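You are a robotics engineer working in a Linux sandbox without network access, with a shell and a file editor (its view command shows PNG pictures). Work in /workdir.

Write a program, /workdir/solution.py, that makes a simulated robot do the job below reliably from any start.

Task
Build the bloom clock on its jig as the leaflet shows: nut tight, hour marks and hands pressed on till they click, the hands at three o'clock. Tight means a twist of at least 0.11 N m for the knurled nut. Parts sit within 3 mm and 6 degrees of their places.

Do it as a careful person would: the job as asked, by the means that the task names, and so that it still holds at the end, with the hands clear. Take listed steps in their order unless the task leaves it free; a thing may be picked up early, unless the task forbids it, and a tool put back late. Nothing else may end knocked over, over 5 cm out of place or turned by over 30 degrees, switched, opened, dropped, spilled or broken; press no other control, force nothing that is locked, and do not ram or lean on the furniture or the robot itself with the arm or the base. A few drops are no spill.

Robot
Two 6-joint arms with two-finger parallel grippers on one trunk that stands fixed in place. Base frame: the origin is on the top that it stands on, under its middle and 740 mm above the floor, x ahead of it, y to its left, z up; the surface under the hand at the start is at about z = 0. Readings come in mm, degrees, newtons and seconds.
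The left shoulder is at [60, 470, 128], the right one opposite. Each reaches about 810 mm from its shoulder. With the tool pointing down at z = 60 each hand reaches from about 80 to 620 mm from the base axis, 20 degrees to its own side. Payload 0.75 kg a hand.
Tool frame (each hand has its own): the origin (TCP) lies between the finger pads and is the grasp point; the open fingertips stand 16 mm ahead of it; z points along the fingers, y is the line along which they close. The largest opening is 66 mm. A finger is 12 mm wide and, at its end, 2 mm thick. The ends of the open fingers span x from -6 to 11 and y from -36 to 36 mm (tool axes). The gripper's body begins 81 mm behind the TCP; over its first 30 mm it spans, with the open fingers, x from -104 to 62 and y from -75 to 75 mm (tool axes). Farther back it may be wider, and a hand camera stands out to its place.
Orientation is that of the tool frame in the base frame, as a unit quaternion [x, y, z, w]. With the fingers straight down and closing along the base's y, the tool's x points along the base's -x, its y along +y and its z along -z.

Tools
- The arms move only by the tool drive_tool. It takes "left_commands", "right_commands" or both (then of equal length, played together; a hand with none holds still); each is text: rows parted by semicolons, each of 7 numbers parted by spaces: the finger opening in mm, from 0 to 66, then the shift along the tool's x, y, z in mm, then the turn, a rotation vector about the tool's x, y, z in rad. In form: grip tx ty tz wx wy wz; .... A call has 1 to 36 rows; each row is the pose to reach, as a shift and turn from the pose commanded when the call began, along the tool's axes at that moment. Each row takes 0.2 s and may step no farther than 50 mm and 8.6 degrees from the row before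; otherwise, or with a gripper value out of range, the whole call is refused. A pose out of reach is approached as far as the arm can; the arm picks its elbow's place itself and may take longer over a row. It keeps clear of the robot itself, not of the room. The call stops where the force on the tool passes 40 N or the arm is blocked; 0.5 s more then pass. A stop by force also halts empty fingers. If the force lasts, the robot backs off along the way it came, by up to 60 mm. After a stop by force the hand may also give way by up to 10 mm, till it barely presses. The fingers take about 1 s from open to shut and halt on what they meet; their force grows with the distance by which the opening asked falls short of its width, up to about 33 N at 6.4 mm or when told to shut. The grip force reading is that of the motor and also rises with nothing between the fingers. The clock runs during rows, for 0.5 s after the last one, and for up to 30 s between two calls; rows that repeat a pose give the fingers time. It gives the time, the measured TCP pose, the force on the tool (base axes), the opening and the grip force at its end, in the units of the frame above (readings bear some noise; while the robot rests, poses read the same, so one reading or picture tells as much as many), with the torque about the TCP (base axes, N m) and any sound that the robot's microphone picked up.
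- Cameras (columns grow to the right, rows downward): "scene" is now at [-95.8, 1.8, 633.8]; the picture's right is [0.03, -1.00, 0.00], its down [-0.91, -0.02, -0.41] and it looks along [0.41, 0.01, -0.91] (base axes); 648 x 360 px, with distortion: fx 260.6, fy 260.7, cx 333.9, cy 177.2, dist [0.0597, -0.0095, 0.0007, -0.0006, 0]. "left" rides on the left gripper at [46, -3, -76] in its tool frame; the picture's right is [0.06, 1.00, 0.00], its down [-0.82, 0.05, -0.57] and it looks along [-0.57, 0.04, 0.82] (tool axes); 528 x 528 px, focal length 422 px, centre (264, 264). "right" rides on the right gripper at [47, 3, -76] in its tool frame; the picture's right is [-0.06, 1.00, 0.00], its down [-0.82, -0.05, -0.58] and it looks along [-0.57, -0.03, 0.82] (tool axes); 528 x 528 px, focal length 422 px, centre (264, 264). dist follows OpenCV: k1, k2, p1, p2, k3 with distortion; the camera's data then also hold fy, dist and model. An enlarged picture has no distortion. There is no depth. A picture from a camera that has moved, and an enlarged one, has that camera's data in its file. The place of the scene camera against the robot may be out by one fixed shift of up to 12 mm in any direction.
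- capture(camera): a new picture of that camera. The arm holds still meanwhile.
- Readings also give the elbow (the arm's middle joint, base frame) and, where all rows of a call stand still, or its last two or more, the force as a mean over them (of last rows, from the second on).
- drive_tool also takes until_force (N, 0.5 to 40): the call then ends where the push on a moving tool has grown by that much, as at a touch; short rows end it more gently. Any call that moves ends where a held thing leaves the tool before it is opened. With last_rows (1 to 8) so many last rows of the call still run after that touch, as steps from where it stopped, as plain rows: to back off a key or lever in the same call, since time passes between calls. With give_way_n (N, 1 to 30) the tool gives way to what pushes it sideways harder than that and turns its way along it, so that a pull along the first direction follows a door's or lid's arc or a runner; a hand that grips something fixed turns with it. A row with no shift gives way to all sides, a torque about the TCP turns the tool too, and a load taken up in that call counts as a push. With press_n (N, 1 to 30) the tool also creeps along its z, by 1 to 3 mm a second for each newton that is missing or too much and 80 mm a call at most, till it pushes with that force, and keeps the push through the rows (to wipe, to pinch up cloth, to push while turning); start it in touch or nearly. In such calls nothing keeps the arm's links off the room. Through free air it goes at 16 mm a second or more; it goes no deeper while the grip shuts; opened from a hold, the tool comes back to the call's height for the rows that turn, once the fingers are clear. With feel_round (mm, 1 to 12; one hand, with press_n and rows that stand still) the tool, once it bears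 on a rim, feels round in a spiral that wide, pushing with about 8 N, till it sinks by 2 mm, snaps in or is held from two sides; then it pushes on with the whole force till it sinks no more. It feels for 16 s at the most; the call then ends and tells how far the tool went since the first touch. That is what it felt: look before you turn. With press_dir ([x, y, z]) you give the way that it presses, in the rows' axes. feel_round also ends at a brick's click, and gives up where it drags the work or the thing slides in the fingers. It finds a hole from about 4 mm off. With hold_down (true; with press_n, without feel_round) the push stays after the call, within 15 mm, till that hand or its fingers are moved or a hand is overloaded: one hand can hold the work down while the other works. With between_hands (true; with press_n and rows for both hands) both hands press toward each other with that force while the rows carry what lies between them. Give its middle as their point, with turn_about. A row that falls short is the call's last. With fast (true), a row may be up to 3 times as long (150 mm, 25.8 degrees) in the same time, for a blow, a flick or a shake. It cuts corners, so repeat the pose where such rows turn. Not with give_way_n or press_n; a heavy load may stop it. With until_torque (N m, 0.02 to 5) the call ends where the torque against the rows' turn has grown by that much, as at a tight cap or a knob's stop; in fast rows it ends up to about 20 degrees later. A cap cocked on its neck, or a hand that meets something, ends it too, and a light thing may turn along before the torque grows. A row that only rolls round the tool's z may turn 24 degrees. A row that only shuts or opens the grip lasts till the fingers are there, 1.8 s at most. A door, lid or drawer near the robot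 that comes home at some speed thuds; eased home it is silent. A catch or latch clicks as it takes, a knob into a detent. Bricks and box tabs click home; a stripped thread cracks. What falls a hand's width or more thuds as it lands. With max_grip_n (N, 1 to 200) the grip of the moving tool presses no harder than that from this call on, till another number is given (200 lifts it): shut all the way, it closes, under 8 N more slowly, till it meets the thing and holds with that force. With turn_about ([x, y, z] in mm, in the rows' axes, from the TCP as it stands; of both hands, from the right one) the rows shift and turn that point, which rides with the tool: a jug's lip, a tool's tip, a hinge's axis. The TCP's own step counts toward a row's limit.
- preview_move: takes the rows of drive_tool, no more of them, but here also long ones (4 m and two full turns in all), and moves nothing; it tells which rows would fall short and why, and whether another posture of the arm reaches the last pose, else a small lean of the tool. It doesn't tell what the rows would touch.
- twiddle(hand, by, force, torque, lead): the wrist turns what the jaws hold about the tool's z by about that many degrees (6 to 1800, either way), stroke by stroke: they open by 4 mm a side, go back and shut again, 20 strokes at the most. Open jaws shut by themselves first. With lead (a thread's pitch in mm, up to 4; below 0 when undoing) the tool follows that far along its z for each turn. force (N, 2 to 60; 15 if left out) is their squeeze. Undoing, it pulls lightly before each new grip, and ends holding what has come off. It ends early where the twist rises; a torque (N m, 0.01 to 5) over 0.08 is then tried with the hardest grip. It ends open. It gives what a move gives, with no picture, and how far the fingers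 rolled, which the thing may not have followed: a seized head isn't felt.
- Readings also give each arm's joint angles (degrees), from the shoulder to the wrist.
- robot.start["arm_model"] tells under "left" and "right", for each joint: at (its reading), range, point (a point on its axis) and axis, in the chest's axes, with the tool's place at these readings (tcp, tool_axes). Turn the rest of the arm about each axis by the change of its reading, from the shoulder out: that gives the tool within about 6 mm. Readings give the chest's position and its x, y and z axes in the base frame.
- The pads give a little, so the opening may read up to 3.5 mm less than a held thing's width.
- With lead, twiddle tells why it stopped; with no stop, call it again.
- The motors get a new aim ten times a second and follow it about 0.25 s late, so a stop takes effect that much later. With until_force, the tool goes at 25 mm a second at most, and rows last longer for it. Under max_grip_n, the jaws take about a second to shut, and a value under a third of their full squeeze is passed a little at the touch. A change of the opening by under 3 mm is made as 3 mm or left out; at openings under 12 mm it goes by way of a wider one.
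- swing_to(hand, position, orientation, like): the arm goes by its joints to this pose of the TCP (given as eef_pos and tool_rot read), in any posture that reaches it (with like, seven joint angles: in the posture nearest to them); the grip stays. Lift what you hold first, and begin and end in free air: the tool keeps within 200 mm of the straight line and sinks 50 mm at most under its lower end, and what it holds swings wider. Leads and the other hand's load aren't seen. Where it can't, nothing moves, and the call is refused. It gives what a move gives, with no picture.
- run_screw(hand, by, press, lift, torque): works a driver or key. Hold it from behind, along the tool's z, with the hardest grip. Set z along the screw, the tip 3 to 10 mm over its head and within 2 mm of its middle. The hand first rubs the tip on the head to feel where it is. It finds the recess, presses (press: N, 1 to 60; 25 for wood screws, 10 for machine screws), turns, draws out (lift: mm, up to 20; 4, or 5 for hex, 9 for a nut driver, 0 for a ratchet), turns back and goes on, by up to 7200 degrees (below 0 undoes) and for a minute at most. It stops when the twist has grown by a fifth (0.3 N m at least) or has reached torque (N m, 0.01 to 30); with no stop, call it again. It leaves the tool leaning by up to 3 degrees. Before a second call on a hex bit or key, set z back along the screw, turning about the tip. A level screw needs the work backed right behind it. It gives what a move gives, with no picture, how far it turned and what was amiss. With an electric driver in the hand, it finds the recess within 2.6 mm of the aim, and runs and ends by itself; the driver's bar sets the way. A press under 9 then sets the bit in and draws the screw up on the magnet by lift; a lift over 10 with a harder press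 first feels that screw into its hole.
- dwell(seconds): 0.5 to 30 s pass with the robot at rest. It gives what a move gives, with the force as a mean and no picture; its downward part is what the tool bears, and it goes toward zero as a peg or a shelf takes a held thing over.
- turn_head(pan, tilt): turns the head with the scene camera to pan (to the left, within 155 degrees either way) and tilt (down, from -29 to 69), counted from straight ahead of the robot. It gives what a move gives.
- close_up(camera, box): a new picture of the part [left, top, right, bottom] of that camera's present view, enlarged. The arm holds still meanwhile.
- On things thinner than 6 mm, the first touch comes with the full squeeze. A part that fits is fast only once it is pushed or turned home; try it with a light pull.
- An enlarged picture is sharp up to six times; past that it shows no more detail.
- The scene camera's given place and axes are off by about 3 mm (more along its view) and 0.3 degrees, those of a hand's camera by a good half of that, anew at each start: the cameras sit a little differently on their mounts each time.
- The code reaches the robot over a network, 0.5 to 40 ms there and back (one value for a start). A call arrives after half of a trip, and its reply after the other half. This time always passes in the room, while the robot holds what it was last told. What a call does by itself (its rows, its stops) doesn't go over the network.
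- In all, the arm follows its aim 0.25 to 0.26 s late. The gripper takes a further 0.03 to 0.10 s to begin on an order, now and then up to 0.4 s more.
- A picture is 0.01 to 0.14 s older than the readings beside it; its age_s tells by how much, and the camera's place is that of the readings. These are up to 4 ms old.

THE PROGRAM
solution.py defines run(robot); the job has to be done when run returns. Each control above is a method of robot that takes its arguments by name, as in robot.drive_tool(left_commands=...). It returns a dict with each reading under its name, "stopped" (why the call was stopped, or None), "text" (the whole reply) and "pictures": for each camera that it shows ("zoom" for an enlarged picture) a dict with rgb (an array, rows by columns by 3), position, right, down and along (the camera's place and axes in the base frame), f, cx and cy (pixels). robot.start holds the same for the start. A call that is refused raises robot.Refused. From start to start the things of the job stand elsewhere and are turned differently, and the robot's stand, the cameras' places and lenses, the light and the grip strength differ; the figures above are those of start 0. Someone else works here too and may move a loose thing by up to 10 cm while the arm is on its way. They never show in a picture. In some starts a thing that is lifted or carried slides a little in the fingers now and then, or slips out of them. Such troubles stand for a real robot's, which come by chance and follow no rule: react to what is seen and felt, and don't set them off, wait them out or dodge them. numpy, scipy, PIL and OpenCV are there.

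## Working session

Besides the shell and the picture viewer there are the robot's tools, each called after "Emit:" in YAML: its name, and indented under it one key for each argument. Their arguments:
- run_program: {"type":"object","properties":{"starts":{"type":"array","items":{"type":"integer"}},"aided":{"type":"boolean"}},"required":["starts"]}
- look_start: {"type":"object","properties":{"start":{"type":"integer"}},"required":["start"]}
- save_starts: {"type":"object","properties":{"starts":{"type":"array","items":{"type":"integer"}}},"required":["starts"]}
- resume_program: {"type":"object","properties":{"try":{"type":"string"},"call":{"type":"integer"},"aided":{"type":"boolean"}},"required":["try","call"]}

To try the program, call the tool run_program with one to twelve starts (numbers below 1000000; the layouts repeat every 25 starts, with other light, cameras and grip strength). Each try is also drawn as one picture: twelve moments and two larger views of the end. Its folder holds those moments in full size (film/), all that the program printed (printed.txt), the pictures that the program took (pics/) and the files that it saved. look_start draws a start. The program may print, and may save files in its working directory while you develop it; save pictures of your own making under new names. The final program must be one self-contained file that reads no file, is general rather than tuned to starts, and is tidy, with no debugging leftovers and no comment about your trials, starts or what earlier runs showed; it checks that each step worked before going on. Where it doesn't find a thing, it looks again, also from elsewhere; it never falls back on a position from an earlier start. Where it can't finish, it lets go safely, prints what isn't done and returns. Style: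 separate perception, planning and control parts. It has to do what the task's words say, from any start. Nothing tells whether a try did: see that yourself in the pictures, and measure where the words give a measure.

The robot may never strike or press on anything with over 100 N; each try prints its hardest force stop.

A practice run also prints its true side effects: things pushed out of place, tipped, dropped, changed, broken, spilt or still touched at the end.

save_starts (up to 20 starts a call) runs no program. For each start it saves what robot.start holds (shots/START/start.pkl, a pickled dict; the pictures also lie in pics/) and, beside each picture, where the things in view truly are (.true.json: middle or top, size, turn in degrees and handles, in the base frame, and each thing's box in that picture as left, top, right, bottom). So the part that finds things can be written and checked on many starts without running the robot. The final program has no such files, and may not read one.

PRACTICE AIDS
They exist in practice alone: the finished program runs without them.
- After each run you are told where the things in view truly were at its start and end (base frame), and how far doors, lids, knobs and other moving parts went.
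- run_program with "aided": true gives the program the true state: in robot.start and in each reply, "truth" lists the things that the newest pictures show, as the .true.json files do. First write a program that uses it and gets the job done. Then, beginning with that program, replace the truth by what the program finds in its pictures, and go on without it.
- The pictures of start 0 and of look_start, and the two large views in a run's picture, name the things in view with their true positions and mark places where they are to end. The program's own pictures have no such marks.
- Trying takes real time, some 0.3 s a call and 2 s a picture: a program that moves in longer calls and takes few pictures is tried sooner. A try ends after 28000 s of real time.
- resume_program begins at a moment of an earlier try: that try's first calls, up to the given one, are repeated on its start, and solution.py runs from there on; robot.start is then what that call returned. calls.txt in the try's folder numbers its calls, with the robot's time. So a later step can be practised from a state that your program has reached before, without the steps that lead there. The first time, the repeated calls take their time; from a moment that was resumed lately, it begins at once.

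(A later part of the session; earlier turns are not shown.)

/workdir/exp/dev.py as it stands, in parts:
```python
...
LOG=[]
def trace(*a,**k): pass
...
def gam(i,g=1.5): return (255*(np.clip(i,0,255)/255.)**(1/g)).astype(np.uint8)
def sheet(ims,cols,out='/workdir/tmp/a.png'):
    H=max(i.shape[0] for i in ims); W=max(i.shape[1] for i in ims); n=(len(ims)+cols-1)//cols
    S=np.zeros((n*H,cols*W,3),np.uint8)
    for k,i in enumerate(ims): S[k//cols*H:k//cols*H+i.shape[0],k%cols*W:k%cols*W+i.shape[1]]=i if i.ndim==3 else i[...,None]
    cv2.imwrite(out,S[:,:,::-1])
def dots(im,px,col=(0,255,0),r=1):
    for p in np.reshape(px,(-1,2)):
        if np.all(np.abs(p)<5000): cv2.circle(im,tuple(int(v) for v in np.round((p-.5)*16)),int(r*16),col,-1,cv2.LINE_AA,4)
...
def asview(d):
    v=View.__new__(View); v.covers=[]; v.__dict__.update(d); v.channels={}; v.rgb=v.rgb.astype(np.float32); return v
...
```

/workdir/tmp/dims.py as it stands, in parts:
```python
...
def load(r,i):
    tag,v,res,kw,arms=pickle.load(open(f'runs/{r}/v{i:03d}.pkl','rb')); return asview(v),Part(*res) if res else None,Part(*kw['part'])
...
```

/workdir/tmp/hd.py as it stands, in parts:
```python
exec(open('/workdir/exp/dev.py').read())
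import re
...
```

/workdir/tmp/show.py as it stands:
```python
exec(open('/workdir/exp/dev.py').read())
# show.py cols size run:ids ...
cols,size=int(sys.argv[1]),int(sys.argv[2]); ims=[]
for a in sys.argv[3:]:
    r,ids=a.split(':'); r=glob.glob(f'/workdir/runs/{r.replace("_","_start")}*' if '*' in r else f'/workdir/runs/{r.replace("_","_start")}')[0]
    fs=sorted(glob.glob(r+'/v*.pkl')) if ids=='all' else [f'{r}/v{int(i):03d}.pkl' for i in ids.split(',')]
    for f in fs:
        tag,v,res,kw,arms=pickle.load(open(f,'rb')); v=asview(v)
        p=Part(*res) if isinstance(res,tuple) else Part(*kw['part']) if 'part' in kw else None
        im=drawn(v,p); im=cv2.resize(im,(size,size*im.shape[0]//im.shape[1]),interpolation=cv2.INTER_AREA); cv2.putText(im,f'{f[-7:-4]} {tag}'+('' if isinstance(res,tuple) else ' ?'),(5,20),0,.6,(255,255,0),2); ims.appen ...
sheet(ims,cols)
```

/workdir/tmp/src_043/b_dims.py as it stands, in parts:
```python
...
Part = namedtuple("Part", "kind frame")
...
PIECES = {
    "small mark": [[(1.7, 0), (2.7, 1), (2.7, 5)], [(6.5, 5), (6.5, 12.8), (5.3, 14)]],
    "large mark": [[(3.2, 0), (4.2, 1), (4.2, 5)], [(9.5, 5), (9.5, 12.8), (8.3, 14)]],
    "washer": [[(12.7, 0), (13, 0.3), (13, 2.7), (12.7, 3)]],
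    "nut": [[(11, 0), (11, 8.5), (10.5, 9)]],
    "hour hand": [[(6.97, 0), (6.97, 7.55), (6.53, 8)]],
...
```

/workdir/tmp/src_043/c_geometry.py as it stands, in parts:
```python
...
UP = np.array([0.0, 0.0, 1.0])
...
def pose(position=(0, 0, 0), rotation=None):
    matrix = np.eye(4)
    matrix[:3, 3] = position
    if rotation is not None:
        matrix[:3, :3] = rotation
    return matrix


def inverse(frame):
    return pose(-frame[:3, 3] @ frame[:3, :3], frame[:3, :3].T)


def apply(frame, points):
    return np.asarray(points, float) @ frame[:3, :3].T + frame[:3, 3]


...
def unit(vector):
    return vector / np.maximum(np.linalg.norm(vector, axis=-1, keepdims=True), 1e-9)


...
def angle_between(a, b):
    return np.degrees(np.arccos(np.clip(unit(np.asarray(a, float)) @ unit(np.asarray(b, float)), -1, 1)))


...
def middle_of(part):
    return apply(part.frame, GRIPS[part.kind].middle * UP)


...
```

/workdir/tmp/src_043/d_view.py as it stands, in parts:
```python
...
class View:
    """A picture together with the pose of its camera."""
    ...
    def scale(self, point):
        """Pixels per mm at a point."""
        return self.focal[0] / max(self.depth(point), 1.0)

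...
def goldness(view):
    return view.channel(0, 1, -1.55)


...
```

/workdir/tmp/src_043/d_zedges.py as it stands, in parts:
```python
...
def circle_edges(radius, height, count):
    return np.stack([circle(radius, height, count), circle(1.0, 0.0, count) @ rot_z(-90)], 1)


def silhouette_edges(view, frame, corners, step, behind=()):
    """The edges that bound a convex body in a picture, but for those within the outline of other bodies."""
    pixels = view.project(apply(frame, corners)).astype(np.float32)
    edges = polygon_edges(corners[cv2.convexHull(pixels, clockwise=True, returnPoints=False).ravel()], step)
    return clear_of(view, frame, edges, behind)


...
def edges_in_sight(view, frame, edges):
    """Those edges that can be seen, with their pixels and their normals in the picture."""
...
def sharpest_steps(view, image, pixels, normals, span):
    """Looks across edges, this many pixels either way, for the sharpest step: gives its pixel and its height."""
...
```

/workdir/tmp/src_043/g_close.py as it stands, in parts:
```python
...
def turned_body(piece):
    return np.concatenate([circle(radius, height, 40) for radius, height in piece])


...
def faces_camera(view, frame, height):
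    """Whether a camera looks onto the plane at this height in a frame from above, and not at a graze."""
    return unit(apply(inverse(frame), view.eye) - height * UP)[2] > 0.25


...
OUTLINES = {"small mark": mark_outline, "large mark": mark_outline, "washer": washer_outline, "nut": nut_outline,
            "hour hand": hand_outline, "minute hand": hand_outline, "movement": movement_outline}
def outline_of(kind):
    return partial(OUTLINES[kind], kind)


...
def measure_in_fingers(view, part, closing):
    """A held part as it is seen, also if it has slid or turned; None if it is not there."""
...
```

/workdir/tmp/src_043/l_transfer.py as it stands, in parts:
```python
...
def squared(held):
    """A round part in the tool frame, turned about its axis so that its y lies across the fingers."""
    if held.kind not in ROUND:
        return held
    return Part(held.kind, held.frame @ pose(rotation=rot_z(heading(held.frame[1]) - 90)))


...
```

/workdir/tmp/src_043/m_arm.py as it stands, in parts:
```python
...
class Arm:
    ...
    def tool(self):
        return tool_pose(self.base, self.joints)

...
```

View /workdir/tmp/a.png

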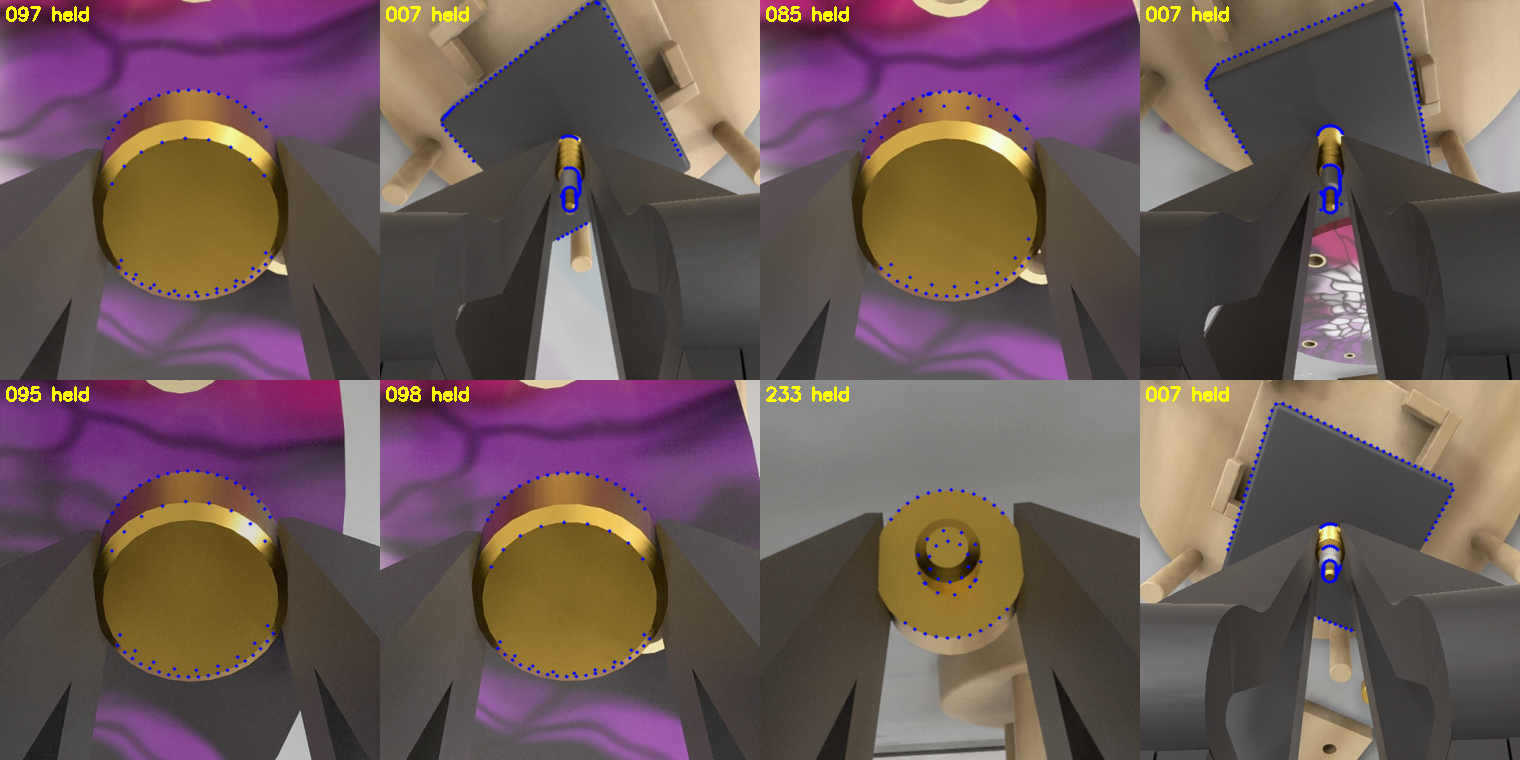

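```bash
cd /workdir; cat src/d_zedges.py; cat exp/dev.py
```

```text
# ======================================================================================
# Perception: fitting outlines to edges
# ======================================================================================
# An outline is a function of a view and a frame. It lists pairs of an image and of the edges to be seen in it.
# An edge is a point and a direction in that frame. A one-channel image is brighter on an edge's left.

LEAST_STEP = 4.0
# Where an outline lies best, the share of its edges in sight that are met there, and how many are in sight.
Fit = namedtuple("Fit", "frame share count")


def evidence(fit):
    return (fit.share - 0.45) * fit.count


def polygon_edges(corners, step, closed=True):
    """Edges at even steps along a polygon."""
    corners = np.asarray(corners, float)
    if closed:
        corners = np.r_[corners, corners[:1]]
    sides = np.diff(corners, axis=0)
    lengths = np.linalg.norm(sides, axis=1)
    ends, count = np.cumsum(lengths), max(3, int(lengths.sum() / step))
    places = (np.arange(count) + 0.5) * ends[-1] / count
    side = np.searchsorted(ends, places)
    return np.stack([corners[side + 1] - unit(sides[side]) * (ends[side] - places)[:, None], unit(sides[side])], 1)


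def circle_edges(radius, height, count):
    return np.stack([circle(radius, height, count), circle(1.0, 0.0, count) @ rot_z(-90)], 1)


def silhouette_edges(view, frame, corners, step, behind=()):
    """The edges that bound a convex body in a picture, but for those within the outline of other bodies."""
    pixels = view.project(apply(frame, corners)).astype(np.float32)
    edges = polygon_edges(corners[cv2.convexHull(pixels, clockwise=True, returnPoints=False).ravel()], step)
    return clear_of(view, frame, edges, behind)


def clear_of(view, frame, edges, bodies):
    return edges[~view.hidden(apply(frame, edges[:, 0]), [apply(frame, body) for body in bodies])]


def edges_in_sight(view, frame, edges):
    """Those edges that can be seen, with their pixels and their normals in the picture."""
    points = apply(frame, edges[:, 0])
    pixels = view.project(points)
    along = unit(view.project(points + 0.01 * edges[:, 1] @ frame[:3, :3].T) - pixels)
    shown = view.shows(pixels, 3) & ~view.hidden(points)
    return edges[shown], pixels[shown], (along[:, ::-1] * [-1, 1])[shown]


def step_across(before, after):
    return np.linalg.norm(before - after, axis=2) if before.ndim == 3 else before - after


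def search_outline(view, outline, frame, reach, grain=0.6):
    """Shifts a frame across the line of sight to where most of its outline meets a step."""
    scale, steps = view.scale(frame[:3, 3]), np.arange(-int(reach / grain), int(reach / grain) + 1) * grain
    shifts = np.stack(np.meshgrid(steps, steps, indexing="ij"), -1).reshape(-1, 1, 2) * scale
    heights = []
    for image, edges in outline(view, frame):
        _, pixels, normals = edges_in_sight(view, frame, edges)
        if len(pixels):
            heights.append(step_across(*(view.sample(image, pixels + shifts + side * grain * scale * normals) for side in (-1, 1))))
    if not heights:
        return Fit(frame, 0.0, 0)
    heights = np.concatenate(heights, 1)
    place, share = peak(np.tanh(heights / 16).mean(1).reshape(len(steps), -1))
    pixel = view.project(frame[:3, 3]) + place * grain * scale
    return Fit(pose(view.eye + view.ray(pixel) * np.linalg.norm(frame[:3, 3] - view.eye), frame[:3, :3]), share, heights.shape[1])


def sharpest_steps(view, image, pixels, normals, span):
    """Looks across edges, this many pixels either way, for the sharpest step: gives its pixel and its height."""
    steps = np.arange(-14, 15) * span / 12
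    lines = pixels[:, None] + steps[:, None] * normals[:, None]
    along = (normals[:, ::-1] * [1, -1])[:, None]
    profiles = np.mean([view.sample(image, lines + aside * along) for aside in (-2, -1, 0, 1, 2)], 0)
    falls = step_across(profiles[:, :-3] + profiles[:, 1:-2], profiles[:, 2:-1] + profiles[:, 3:])
    middles = (steps[:-3] + steps[3:]) / 2
    best = 1 + np.argmax((falls * (1 - 0.4 * (middles / span) ** 2))[:, 1:-1], axis=1)
    before, at, after = (falls[np.arange(len(best)), best + side] for side in (-1, 0, 1))
    fine = np.clip(0.5 * (before - after) / np.minimum(before - 2 * at + after, -1e-9), -1, 1)
    return pixels + (middles[best] + fine * span / 12)[:, None] * normals, at


def fit_outline(views, outline, frame, spreads, reaches=(1.2, 0.6, 0.3)):
    """Moves a thing's frame till its outline lies on the edges in the pictures.

    The spreads tell how far it may shift along each axis of the base frame, and turn about each of its own.
    """
    free, spreads = np.flatnonzero(spreads), np.asarray(spreads, float)
    expected, change = frame, np.zeros(6)

    def changed(values):
        change[free] = values
        return pose(expected[:3, 3] + change[:3], expected[:3, :3] @ nudge(change)[:3, :3])

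    for reach in reaches:
        seen, in_sight = [], 0
        for view in views:
            scale = view.scale(frame[:3, 3])
            for image, edges in outline(view, frame):
                edges, pixels, normals = edges_in_sight(view, frame, edges)
                if len(edges):
                    found, heights = sharpest_steps(view, image, pixels, normals, max(reach * scale, 3.0))
                    clear = heights > LEAST_STEP
                    seen.append((view, edges[clear, 0], found[clear], normals[clear] / max(reach * scale / 5, 0.5)))
                    in_sight += len(edges)
        if sum(len(points) for _, points, _, _ in seen) < 10:
            return Fit(frame, 0.0, 0)

        def misses(values):
            moved = changed(values)
            across = np.concatenate([((view.project(apply(moved, points)) - found) * weights).sum(1)
                                     for view, points, found, weights in seen])
            return np.r_[np.sign(across) * np.sqrt(np.log1p(across ** 2)), 1.5 * values / spreads[free]]

        fit = least_squares(misses, change[free], method="lm", max_nfev=12 * (len(free) + 1))
        frame = changed(fit.x)
    return Fit(frame, float((np.abs(fit.fun[:-len(free)]) < 1.6).sum() / in_sight), in_sight)
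import glob,json,pickle,os,sys,time
for _f in sorted(glob.glob('/workdir/src/*.py')): exec(compile(open(_f).read(),_f,'exec'))
np.set_printoptions(precision=2, suppress=True, linewidth=200)
LOG=[]
def trace(*a,**k): pass
def loadpic(f):
    c=json.load(open(f[:-4]+'.json')); c={k:(np.array(v) if isinstance(v,list) else v) for k,v in c.items()}
    c['rgb']=cv2.imread(f)[:,:,::-1].copy(); return c
def gam(i,g=1.5): return (255*(np.clip(i,0,255)/255.)**(1/g)).astype(np.uint8)
def sheet(ims,cols,out='/workdir/tmp/a.png'):
    H=max(i.shape[0] for i in ims); W=max(i.shape[1] for i in ims); n=(len(ims)+cols-1)//cols
    S=np.zeros((n*H,cols*W,3),np.uint8)
    for k,i in enumerate(ims): S[k//cols*H:k//cols*H+i.shape[0],k%cols*W:k%cols*W+i.shape[1]]=i if i.ndim==3 else i[...,None]
    cv2.imwrite(out,S[:,:,::-1])
def dots(im,px,col=(0,255,0),r=1):
    for p in np.reshape(px,(-1,2)):
        if np.all(np.abs(p)<5000): cv2.circle(im,tuple(int(v) for v in np.round((p-.5)*16)),int(r*16),col,-1,cv2.LINE_AA,4)
def lastrun(start): return sorted(glob.glob(f'/workdir/runs/*_start{start}'))[-1]
def asview(d):
    v=View.__new__(View); v.covers=[]; v.__dict__.update(d); v.channels={}; v.rgb=v.rgb.astype(np.float32); return v
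def fit_dims(views,model,x0,reaches,prior=None,show=None):
    """model(x,k,view)->list of (image, frame, edges); edges must keep their count"""
    x=np.array(x0,float)
    for reach in reaches:
        obs=[]
        for k,v in enumerate(views):
            for j,(im,fr,e) in enumerate(model(x,k,v)):
                f,n,h=measure_edges(v,im,fr,e,reach); obs.append((k,j,f,n/v.scale(apply(fr,e[0,0])),h>8))
        def res(x):
            M={k:model(x,k,v) for k,v in enumerate(views)}
            r=np.concatenate([((views[k].project(apply(M[k][j][1],M[k][j][2][:,0]))-f)*n).sum(1)[ok] for k,j,f,n,ok in obs])/(reach/8)
            return np.r_[r,(x-x0)/(prior if prior is not None else 100)]
        r=least_squares(res,x,loss='cauchy',max_nfev=15); x=r.x
    if show is not None:
        ims=[]
        for k,v in enumerate(views):
            im=gam(v.rgb,1.3).copy()
            for _,fr,e in model(x,k,v): dots(im,v.project(apply(fr,e[:,0])),(0,0,255),1)
            ims.append(im)
        show.extend(ims)
    return x,np.median(np.abs(r.fun))*reach/8
def seg(a,b,n=10):
    a,b=np.array(a,float),np.array(b,float); t=(np.arange(n)+1.)/(n+1)
    return np.stack([a+t[:,None]*(b-a),np.tile(unit(b-a),(n,1))],1)
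def drawn(v,part,outline=None,g=1.3):
    im=gam(v.rgb,g).copy()
    if part is not None:
        fr=part.frame if outline is None else part
        for _,e in (outline or outline_of(part.kind))(v,fr):
            if len(e): dots(im,edges_in_sight(v,fr,e)[1],(0,0,255),2)
    return im
def measure_edges(v,im,fr,e,reach):
    pts=apply(fr,e[:,0]); px=v.project(pts); al=unit(v.project(pts+.01*e[:,1]@fr[:3,:3].T)-px); n=al[:,::-1]*[-1,1]
    f,h=sharpest_steps(v,im,px,n,max(reach*v.scale(pts.mean(0)),3)); return f,n,np.where(v.shows(px,3)&~v.hidden(pts),h,-1)
def _fancy(x,memo):
    if isinstance(x,tuple) and x and isinstance(x[0],str) and x[0][:1]=='@':
        if x[2] not in memo: memo[x[2]]=globals()[x[0][1:]](*[_fancy(v,memo) for v in x[1]])
        return memo[x[2]]
    if isinstance(x,list): return [_fancy(v,memo) for v in x]
    if isinstance(x,dict): return {k:_fancy(v,memo) for k,v in x.items()}
    return x
def loadck(run,name):
    for f in glob.glob(f'/workdir/ckpt/{run.replace("_","_start")}_*.pkl'):
        ck=pickle.load(open(f,'rb'))
        if ck['name']==name:
            S=_fancy(ck['state'],{}); B=Bench(); B.__dict__.update(S['bench']); return B,S
```

```bash
cd /workdir; cat > tmp/e1.py <<'E'
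exec(open('/workdir/exp/dev.py').read())
ims=[]
for r,i in (('043_start0',97),('043_start13',85),('043_start8',95),('043_start0',7),('043_start13',7)):
    tag,v,res,kw,arms=pickle.load(open(f'/workdir/runs/{r}/v{i:03d}.pkl','rb')); v=asview(v); p=Part(*kw['part'])
    im=gam(v.rgb,1.3).copy()
    for image,e in outline_of(p.kind)(v,p.frame):
        e,px,n=edges_in_sight(v,p.frame,e)
        if len(e):
            f,h=sharpest_steps(v,image,px,n,max(1.2*v.scale(p.frame[:3,3]),3))
            dots(im,px,(0,0,255),2); dots(im,f[h>4],(0,255,0),1.5); dots(im,f[h<=4],(255,0,0),1.5)
    ims.append(im)
    if i==97: ims.append(np.clip(goldness(v)*1.5+128,0,255).astype(np.uint8))
sheet(ims,3)
E
python3 tmp/e1.py
```

```text
(no output)
```

View /workdir/tmp/a.png

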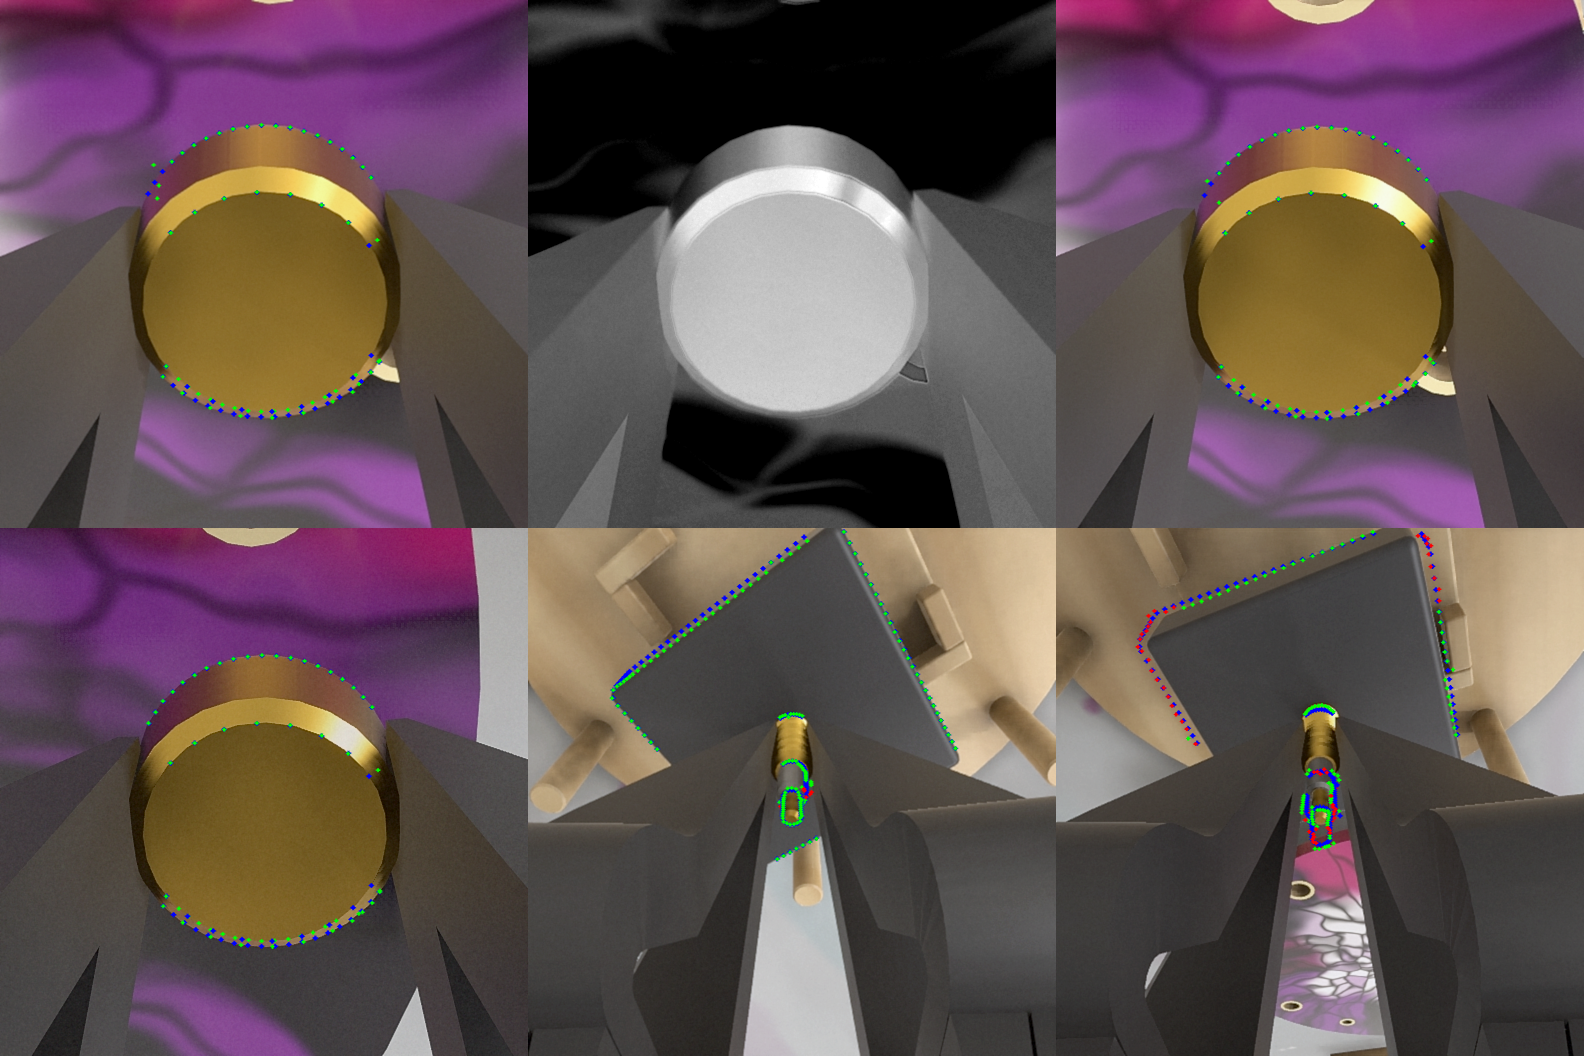

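```bash
cd /workdir; cat > tmp/e2.py <<'E'
exec(open('/workdir/exp/dev.py').read())
import collections
if len(sys.argv)>2: exec(open(sys.argv[2]).read())
R=collections.defaultdict(list); bad=[]
for d in sorted(glob.glob('/workdir/runs/043*')+glob.glob('/workdir/runs/038*')):
    L=[l for l in open(d+'/trace.txt') if ' t=' in l and l[:2]!='==']
    first=None
    for l in L:
        w=l.split()
        if w[2]=='gripped': first=None
        if w[2]=='sunk': first=False
        if w[2]!='held' or sys.argv[1] not in l or first is False: continue
        tag,v,res,kw,arms=pickle.load(open(f'{d}/v{int(w[0]):03d}.pkl','rb')); v=asview(v); p=Part(*kw['part']); tool=arms['right'][0]
        if first is not None: p=Part(p.kind,tool@first.frame)
        LOG[:]=[]; s=measure_in_fingers(v,p,tool[:3,1])
        if s is None: print(d[-11:],w[0],'None'); continue
        sh=LOG[0] if not isinstance(LOG[0],tuple) else LOG[0][0]
        if first is None: first=squared(Part(s.kind,inverse(tool)@s.frame)); R[p.kind+' first'].append([sh,(inverse(tool)@pose(middle_of(s)))[1,3]])
        else:
            dd=(s.frame-p.frame)[:3,3]@tool[:3,:3]; a=angle_between(s.frame[:3,2],p.frame[:3,2]); R[p.kind].append([sh,*dd,a])
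            if np.linalg.norm(dd)>0.9 or a>2 or sh<0.8: bad.append(f'{d[-11:]} {w[0]} {sh} {dd} {a:.1f}')
for k,a in R.items(): a=np.array(a); print(k,len(a),'mean',a.mean(0),'sd',a.std(0),'min share',a[:,0].min())
print('\n'.join(bad[:25]))
E
cat > tmp/n1.py <<'E'
def mark_outline(kind, view, frame):
    pin, head = (turned_body(piece) for piece in PIECES[kind])
    (end, foot), bevel, top = PIECES[kind][0][0], *PIECES[kind][1][1:]
    eye = apply(inverse(frame), view.eye)
    parts = [(goldness(view), silhouette_edges(view, frame, pin, 1.0, [head]))]
    rim = silhouette_edges(view, frame, head, 1.0, [pin])
    if faces_camera(view, frame, top[1]):
        def sheen(edges):
            return (unit(eye - edges[:, 0]) * unit(unit(edges[:, 0] * [1, 1, 0]) + UP)).sum(1)
        inner, lower = circle_edges(*top, 32), circle_edges(*bevel, 32)
        far = rim[:, 0, 2] > bevel[1] - 0.1
        side = ((eye - lower[:, 0]) * unit(lower[:, 0] * [1, 1, 0])).sum(1) / np.linalg.norm(eye) > 0.2
        return parts + [(goldness(view), rim[~far]), (view.rgb, np.r_[rim[far], inner[sheen(inner) > 0.5], lower[side]])]
    parts.append((goldness(view), rim))
    if eye[2] < foot:
        parts.append((view.rgb, np.r_[circle_edges(end, foot, 10), silhouette_edges(view, frame, pin, 1.5)]))
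    return parts
OUTLINES['small mark']=OUTLINES['large mark']=mark_outline
E
(python3 tmp/e2.py mark > tmp/o1.txt 2>&1 &  python3 tmp/e2.py mark tmp/n1.py > tmp/o2.txt 2>&1; wait); cat tmp/o1.txt; echo; cat tmp/o2.txt
```

```text
large mark first 67 mean [ 0.97 -0.  ] sd [0.04 0.06] min share 0.79
large mark 71 mean [ 0.92 -0.16 -0.01  0.18  1.43] sd [0.1  0.46 0.06 0.82 4.51] min share 0.68
small mark first 131 mean [ 0.98 -0.01] sd [0.04 0.06] min share 0.8
small mark 147 mean [ 0.97 -0.    0.02  0.05  0.51] sd [0.05 0.21 0.06 0.36 2.6 ] min share 0.68
/038_start0 166 1.0 [-0.08  0.08  1.68] 0.4
/038_start1 118 0.98 [0.4  0.02 1.02] 0.2
/038_start2 96 0.76 [-1.69 -0.09 -1.59] 18.9
/038_start3 76 0.7 [-0.44  0.01  1.75] 0.7
/038_start5 116 1.0 [-0.05  0.04  2.52] 0.2
/038_start5 128 0.72 [-0.49 -0.07  1.6 ] 0.6
/038_start5 177 1.0 [-0.1  -0.02  1.24] 0.1
/038_start5 214 0.95 [-0.14 -0.03  1.89] 0.3
/038_start6 75 0.8 [-0.07  0.02  2.67] 0.1
/038_start6 173 0.95 [ 0.28  0.12 -0.88] 0.6
/038_start8 93 0.74 [-0.45 -0.05  1.66] 0.8
/043_start0 97 0.72 [-0.57  0.02  1.88] 0.6
/043_start0 227 0.68 [ 0.61  0.12 -1.52] 29.5
043_start11 105 0.74 [-1.8   0.04 -1.56] 19.4
043_start12 94 0.74 [-0.54 -0.03  1.79] 0.7
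043_start12 155 0.7 [ 0.02  0.04 -0.45] 1.0
043_start12 223 0.91 [ 0.12 -0.03  1.01] 0.5
043_start13 85 0.68 [-1.67  0.08 -1.72] 18.9
043_start13 119 0.97 [ 0.16 -0.04  1.19] 0.3
043_start13 210 0.95 [0.21 0.02 1.09] 0.6
/043_start2 86 0.74 [-1.81  0.08 -1.62] 19.6
/043_start2 94 0.74 [-0.52 -0.02  1.84] 0.8
/043_start2 233 0.72 [-2.05  0.03  1.81] 11.9
/043_start8 95 0.7 [-1.52 -0.39  0.8 ] 10.3
/043_start9 98 0.75 [-0.55 -0.04  1.76] 0.7

large mark first 67 mean [ 0.97 -0.01] sd [0.03 0.06] min share 0.88
large mark 71 mean [ 0.99  0.1   0.01 -0.28  0.29] sd [0.02 0.19 0.04 0.88 0.29] min share 0.93
small mark first 131 mean [ 0.99 -0.02] sd [0.02 0.07] min share 0.91
small mark 147 mean [ 0.99  0.02  0.02 -0.02  0.58] sd [0.04 0.38 0.06 0.96 2.6 ] min share 0.68
/038_start0 69 1.0 [ 0.44  0.01 -1.76] 0.8
/038_start0 154 1.0 [ 1.02  0.04 -3.14] 1.1
/038_start0 166 0.98 [-0.02  0.09  1.49] 0.4
/038_start0 178 0.98 [ 0.33  0.   -0.93] 0.5
/038_start1 93 1.0 [ 0.51  0.05 -1.93] 0.8
/038_start1 118 1.0 [ 0.38 -0.02  1.11] 0.1
/038_start1 156 0.98 [-1.16  0.    3.24] 0.8
/038_start1 219 0.98 [ 0.31  0.08 -1.09] 0.6
/038_start2 84 0.98 [ 0.42 -0.04 -1.79] 0.9
/038_start2 208 1.0 [ 0.32  0.02 -0.93] 0.4
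/038_start3 76 0.97 [ 0.49  0.05 -1.96] 0.8
/038_start5 116 1.0 [-0.04 -0.01  2.49] 0.2
/038_start5 177 1.0 [-0.09 -0.04  1.22] 0.2
/038_start5 190 0.98 [-1.   -0.11  2.86] 0.9
/038_start5 214 0.92 [-0.18 -0.04  1.93] 0.2
/038_start6 75 0.94 [0.01 0.01 2.41] 0.0
/038_start7 79 1.0 [ 0.59  0.08 -2.13] 0.8
/038_start7 143 0.98 [-1.1   0.03  3.24] 0.9
/043_start0 85 1.0 [ 0.45  0.02 -1.83] 0.9
/043_start0 170 0.95 [ 1.09  0.04 -3.19] 0.9
/043_start0 227 0.68 [ 0.61  0.12 -1.52] 29.5
043_start10 186 0.98 [-1.22 -0.05  3.31] 0.7
043_start10 199 1.0 [ 0.89  0.2  -2.9 ] 1.3
043_start11 93 1.0 [ 0.5   0.05 -1.92] 0.8
043_start11 226 1.0 [ 0.27  0.02 -0.94] 0.6
```

```bash
cd /workdir; cat > tmp/n1.py <<'E'
from scipy.spatial import ConvexHull
_old=View.hidden
def hidden(self, points, covers=None):
    if covers is not None: return _old(self,points,covers)
    result=np.zeros(len(points),bool)
    if not hasattr(self,'planes'): self.planes=[ConvexHull(c).equations for c in self.covers]
    for planes in self.planes:
        start=planes@np.r_[self.eye,1]; rate=(points-self.eye)@planes[:,:3].T
        cut=-start/np.where(rate==0,1e-9,rate)
        result|=np.where(rate<0,cut,0).max(1)<np.where(rate>=0,cut,1).min(1).clip(None,1)
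    return result
View.hidden=hidden
def mark_outline(kind, view, frame):
    pin, head = (turned_body(piece) for piece in PIECES[kind])
    (end, foot), bevel, top = PIECES[kind][0][0], *PIECES[kind][1][1:]
    eye = apply(inverse(frame), view.eye)
    parts = [(goldness(view), silhouette_edges(view, frame, pin, 1.0, [head]))]
    rim = silhouette_edges(view, frame, head, 1.0, [pin])
    if faces_camera(view, frame, top[1]):
        def facing(edges, rise):
            return (unit(eye - edges[:, 0]) * unit(unit(edges[:, 0] * [1, 1, 0]) + rise * UP)).sum(1)
        inner, lower = circle_edges(*top, 40), circle_edges(*bevel, 32)
        return parts + [(goldness(view), rim[np.abs(facing(rim,1)-0.25)>0.25]), (view.rgb, np.r_[inner[np.abs(facing(inner,1)-0.25)>0.25], lower[facing(lower,0)>0.2]])]
    parts.append((goldness(view), rim))
    if eye[2] < foot:
        parts.append((view.rgb, np.r_[circle_edges(end, foot, 10), silhouette_edges(view, frame, pin, 1.5)]))
    return parts
OUTLINES['small mark']=OUTLINES['large mark']=mark_outline
E
sed -i "s/R\[p.kind+' first'\].append(\[sh,(inverse(tool)@pose(middle_of(s)))\[1,3\]\])/R[p.kind+' first'].append([sh,(inverse(tool)@pose(middle_of(s)))[1,3],*((middle_of(s)-middle_of(p))@tool[:3,:3])])/" tmp/e2.py
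sed -i "s/print(k,len(a),'mean',a.mean(0),'sd',a.std(0),/print(k,len(a),'med',np.median(a,0),'mad',1.48*np.median(abs(a-np.median(a,0)),0),'sd',a.std(0),/" tmp/e2.py
(python3 tmp/e2.py mark > tmp/o1.txt 2>&1 &  python3 tmp/e2.py mark tmp/n1.py > tmp/o2.txt 2>&1; wait); head -4 tmp/o1.txt; echo; cat tmp/o2.txt
```

```text
large mark first 67 med [0.98 0.   0.02 0.02 0.14] mad [0.03 0.06 0.19 0.23 0.26] sd [0.04 0.06 0.23 0.23 0.38] min share 0.79
large mark 71 med [ 0.96 -0.01  0.    0.03  0.16] mad [0.03 0.07 0.03 0.16 0.14] sd [0.1  0.46 0.06 0.82 4.51] min share 0.68
small mark first 131 med [ 1.   -0.02  0.09 -0.05 -0.05] mad [0.   0.06 0.23 0.24 0.2 ] sd [0.04 0.06 0.27 0.22 0.38] min share 0.8
small mark 147 med [ 1.   -0.01  0.    0.03  0.15] mad [0.   0.06 0.03 0.12 0.11] sd [0.05 0.21 0.06 0.36 2.6 ] min share 0.68

large mark first 67 med [1.   0.01 0.04 0.03 0.1 ] mad [0.   0.05 0.18 0.24 0.36] sd [0.02 0.06 0.23 0.23 0.38] min share 0.83
large mark 71 med [ 1.  -0.  -0.   0.   0.1] mad [0.   0.03 0.02 0.06 0.08] sd [0.09 0.07 0.03 0.46 0.11] min share 0.22
small mark first 131 med [ 1.   -0.01  0.12 -0.05 -0.15] mad [0.   0.06 0.21 0.25 0.24] sd [0.02 0.06 0.27 0.22 0.4 ] min share 0.91
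small mark 147 med [ 1.   -0.01  0.    0.    0.14] mad [0.   0.04 0.03 0.07 0.12] sd [0.06 0.31 0.07 0.32 2.72] min share 0.47
/038_start0 166 1.0 [-0.    0.08  1.42] 0.4
/038_start1 118 1.0 [ 0.39 -0.01  1.09] 0.0
/038_start5 116 1.0 [-0.04  0.    2.46] 0.0
/038_start5 177 1.0 [-0.07 -0.03  1.16] 0.2
/038_start5 214 0.96 [-0.13 -0.02  1.91] 0.3
/038_start6 75 0.93 [-0.06  0.01  2.65] 0.1
/038_start7 155 0.47 [-2.95 -0.15  0.99] 9.9
/043_start0 227 0.66 [ 0.63  0.1  -1.52] 29.4
043_start12 155 0.22 [-0.    0.01 -0.07] 0.2
043_start12 223 0.98 [ 0.08 -0.04  1.2 ] 0.3
/043_start2 233 0.72 [-2.04  0.07  1.59] 12.6
```

```bash
cd /workdir; python3 tmp/show.py 4 380 038_7:155 043_0:227 043_12:155 043_2:233; grep -h -B1 "^155" runs/038_start7/trace.txt runs/043_start12/trace.txt | cut -c1-170;  grep -h -B1 -A1 "^227" runs/043_start0/trace.txt| cut -c1-170; grep -h -B3 -A3 "^233" runs/043_start2/trace.txt| cut -c1-170
```

```text
154 t=780 held small mark [ 197.6  -428.7    27.32] tilt 1.6 [(1.0, 'sm', 2)] d=[-0.09 -0.23 -0.05] [ 1.43  0.44 -0.  ]
155 t=784 held small mark [ 406.41 -163.6    78.96] tilt 0.8 [(0.97, 'sm', 1)] d=[-0.29 -0.16  0.35] [ 0.3  0.9 -0. ]
--
154 t=834 held large mark [ 213.77 -257.49   35.76] tilt 90.0 [(0.99, 'la', 90)] d=[-0.26 -0.41  0.16] [-0.17 -0.04  0.  ]
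155 t=841 held large mark [353.33  17.54  81.86] tilt 1.1 [0.24, 0.76] d=[ 0.03 -0.3   0.28] [ 0.1  -0.9   0.01]
226 t=1080 held small mark [ 201.72 -204.43   33.62] tilt 89.9 [(1.0, 'sm', 90)] d=[-0.43 -0.02  0.16] [ 0.25  0.23 -0.  ]
227 t=1088 held small mark [345.26   7.13  79.2 ] tilt 1.6 [0.68, 1.0] d=[-0.41  0.41  0.02] [ 0.1  -1.67 -0.01]
228 t=1088 hole hour=10.0 d=[-1.18  0.09  0.38] pitch=52.96
230 t=1036 settle ok=1.0 secs=3.4 miss=[-0.39 -0.1   0.14]
231 t=1037 gripped opening=11.8 off=[-0.4   0.21 -0.29]
232 t=1040 held small mark [ 273.08 -263.15   41.05] tilt 179.8 [(1.0, 'sm', 180)] d=[0.44 0.14 0.34] [ 0.03 -0.05 -0.  ]
233 t=1049 held small mark [ 124.61 -150.18   26.47] tilt 102.8 [0.7, 0.9] d=[2.71 0.04 0.46] [ 0.79 12.65 -0.03]
234 t=1063 survey n=[1. 0. 0. 0. 1. 1. 0.] board=[ 357.9  -287.29    0.11]
235 t=1068 examine small mark [ 120.   -151.19    6.5 ] tilt 90.1 [(0.97, 'sm', 90), (0.97, 'sm', 90), (0.49, 'sm', 91), (0.59, 'sm', 50), ('free', 0.97, 0.98, (-0.4))] d
236 t=1074 hover small mark [ 119.65 -151.14    6.5 ] tilt 90.2 [(0.88, 'sm', 90)] d=[-0.36  0.05  0.  ] [-0.07  0.11  0.  ] lean=35.19 pitch=55.0
```

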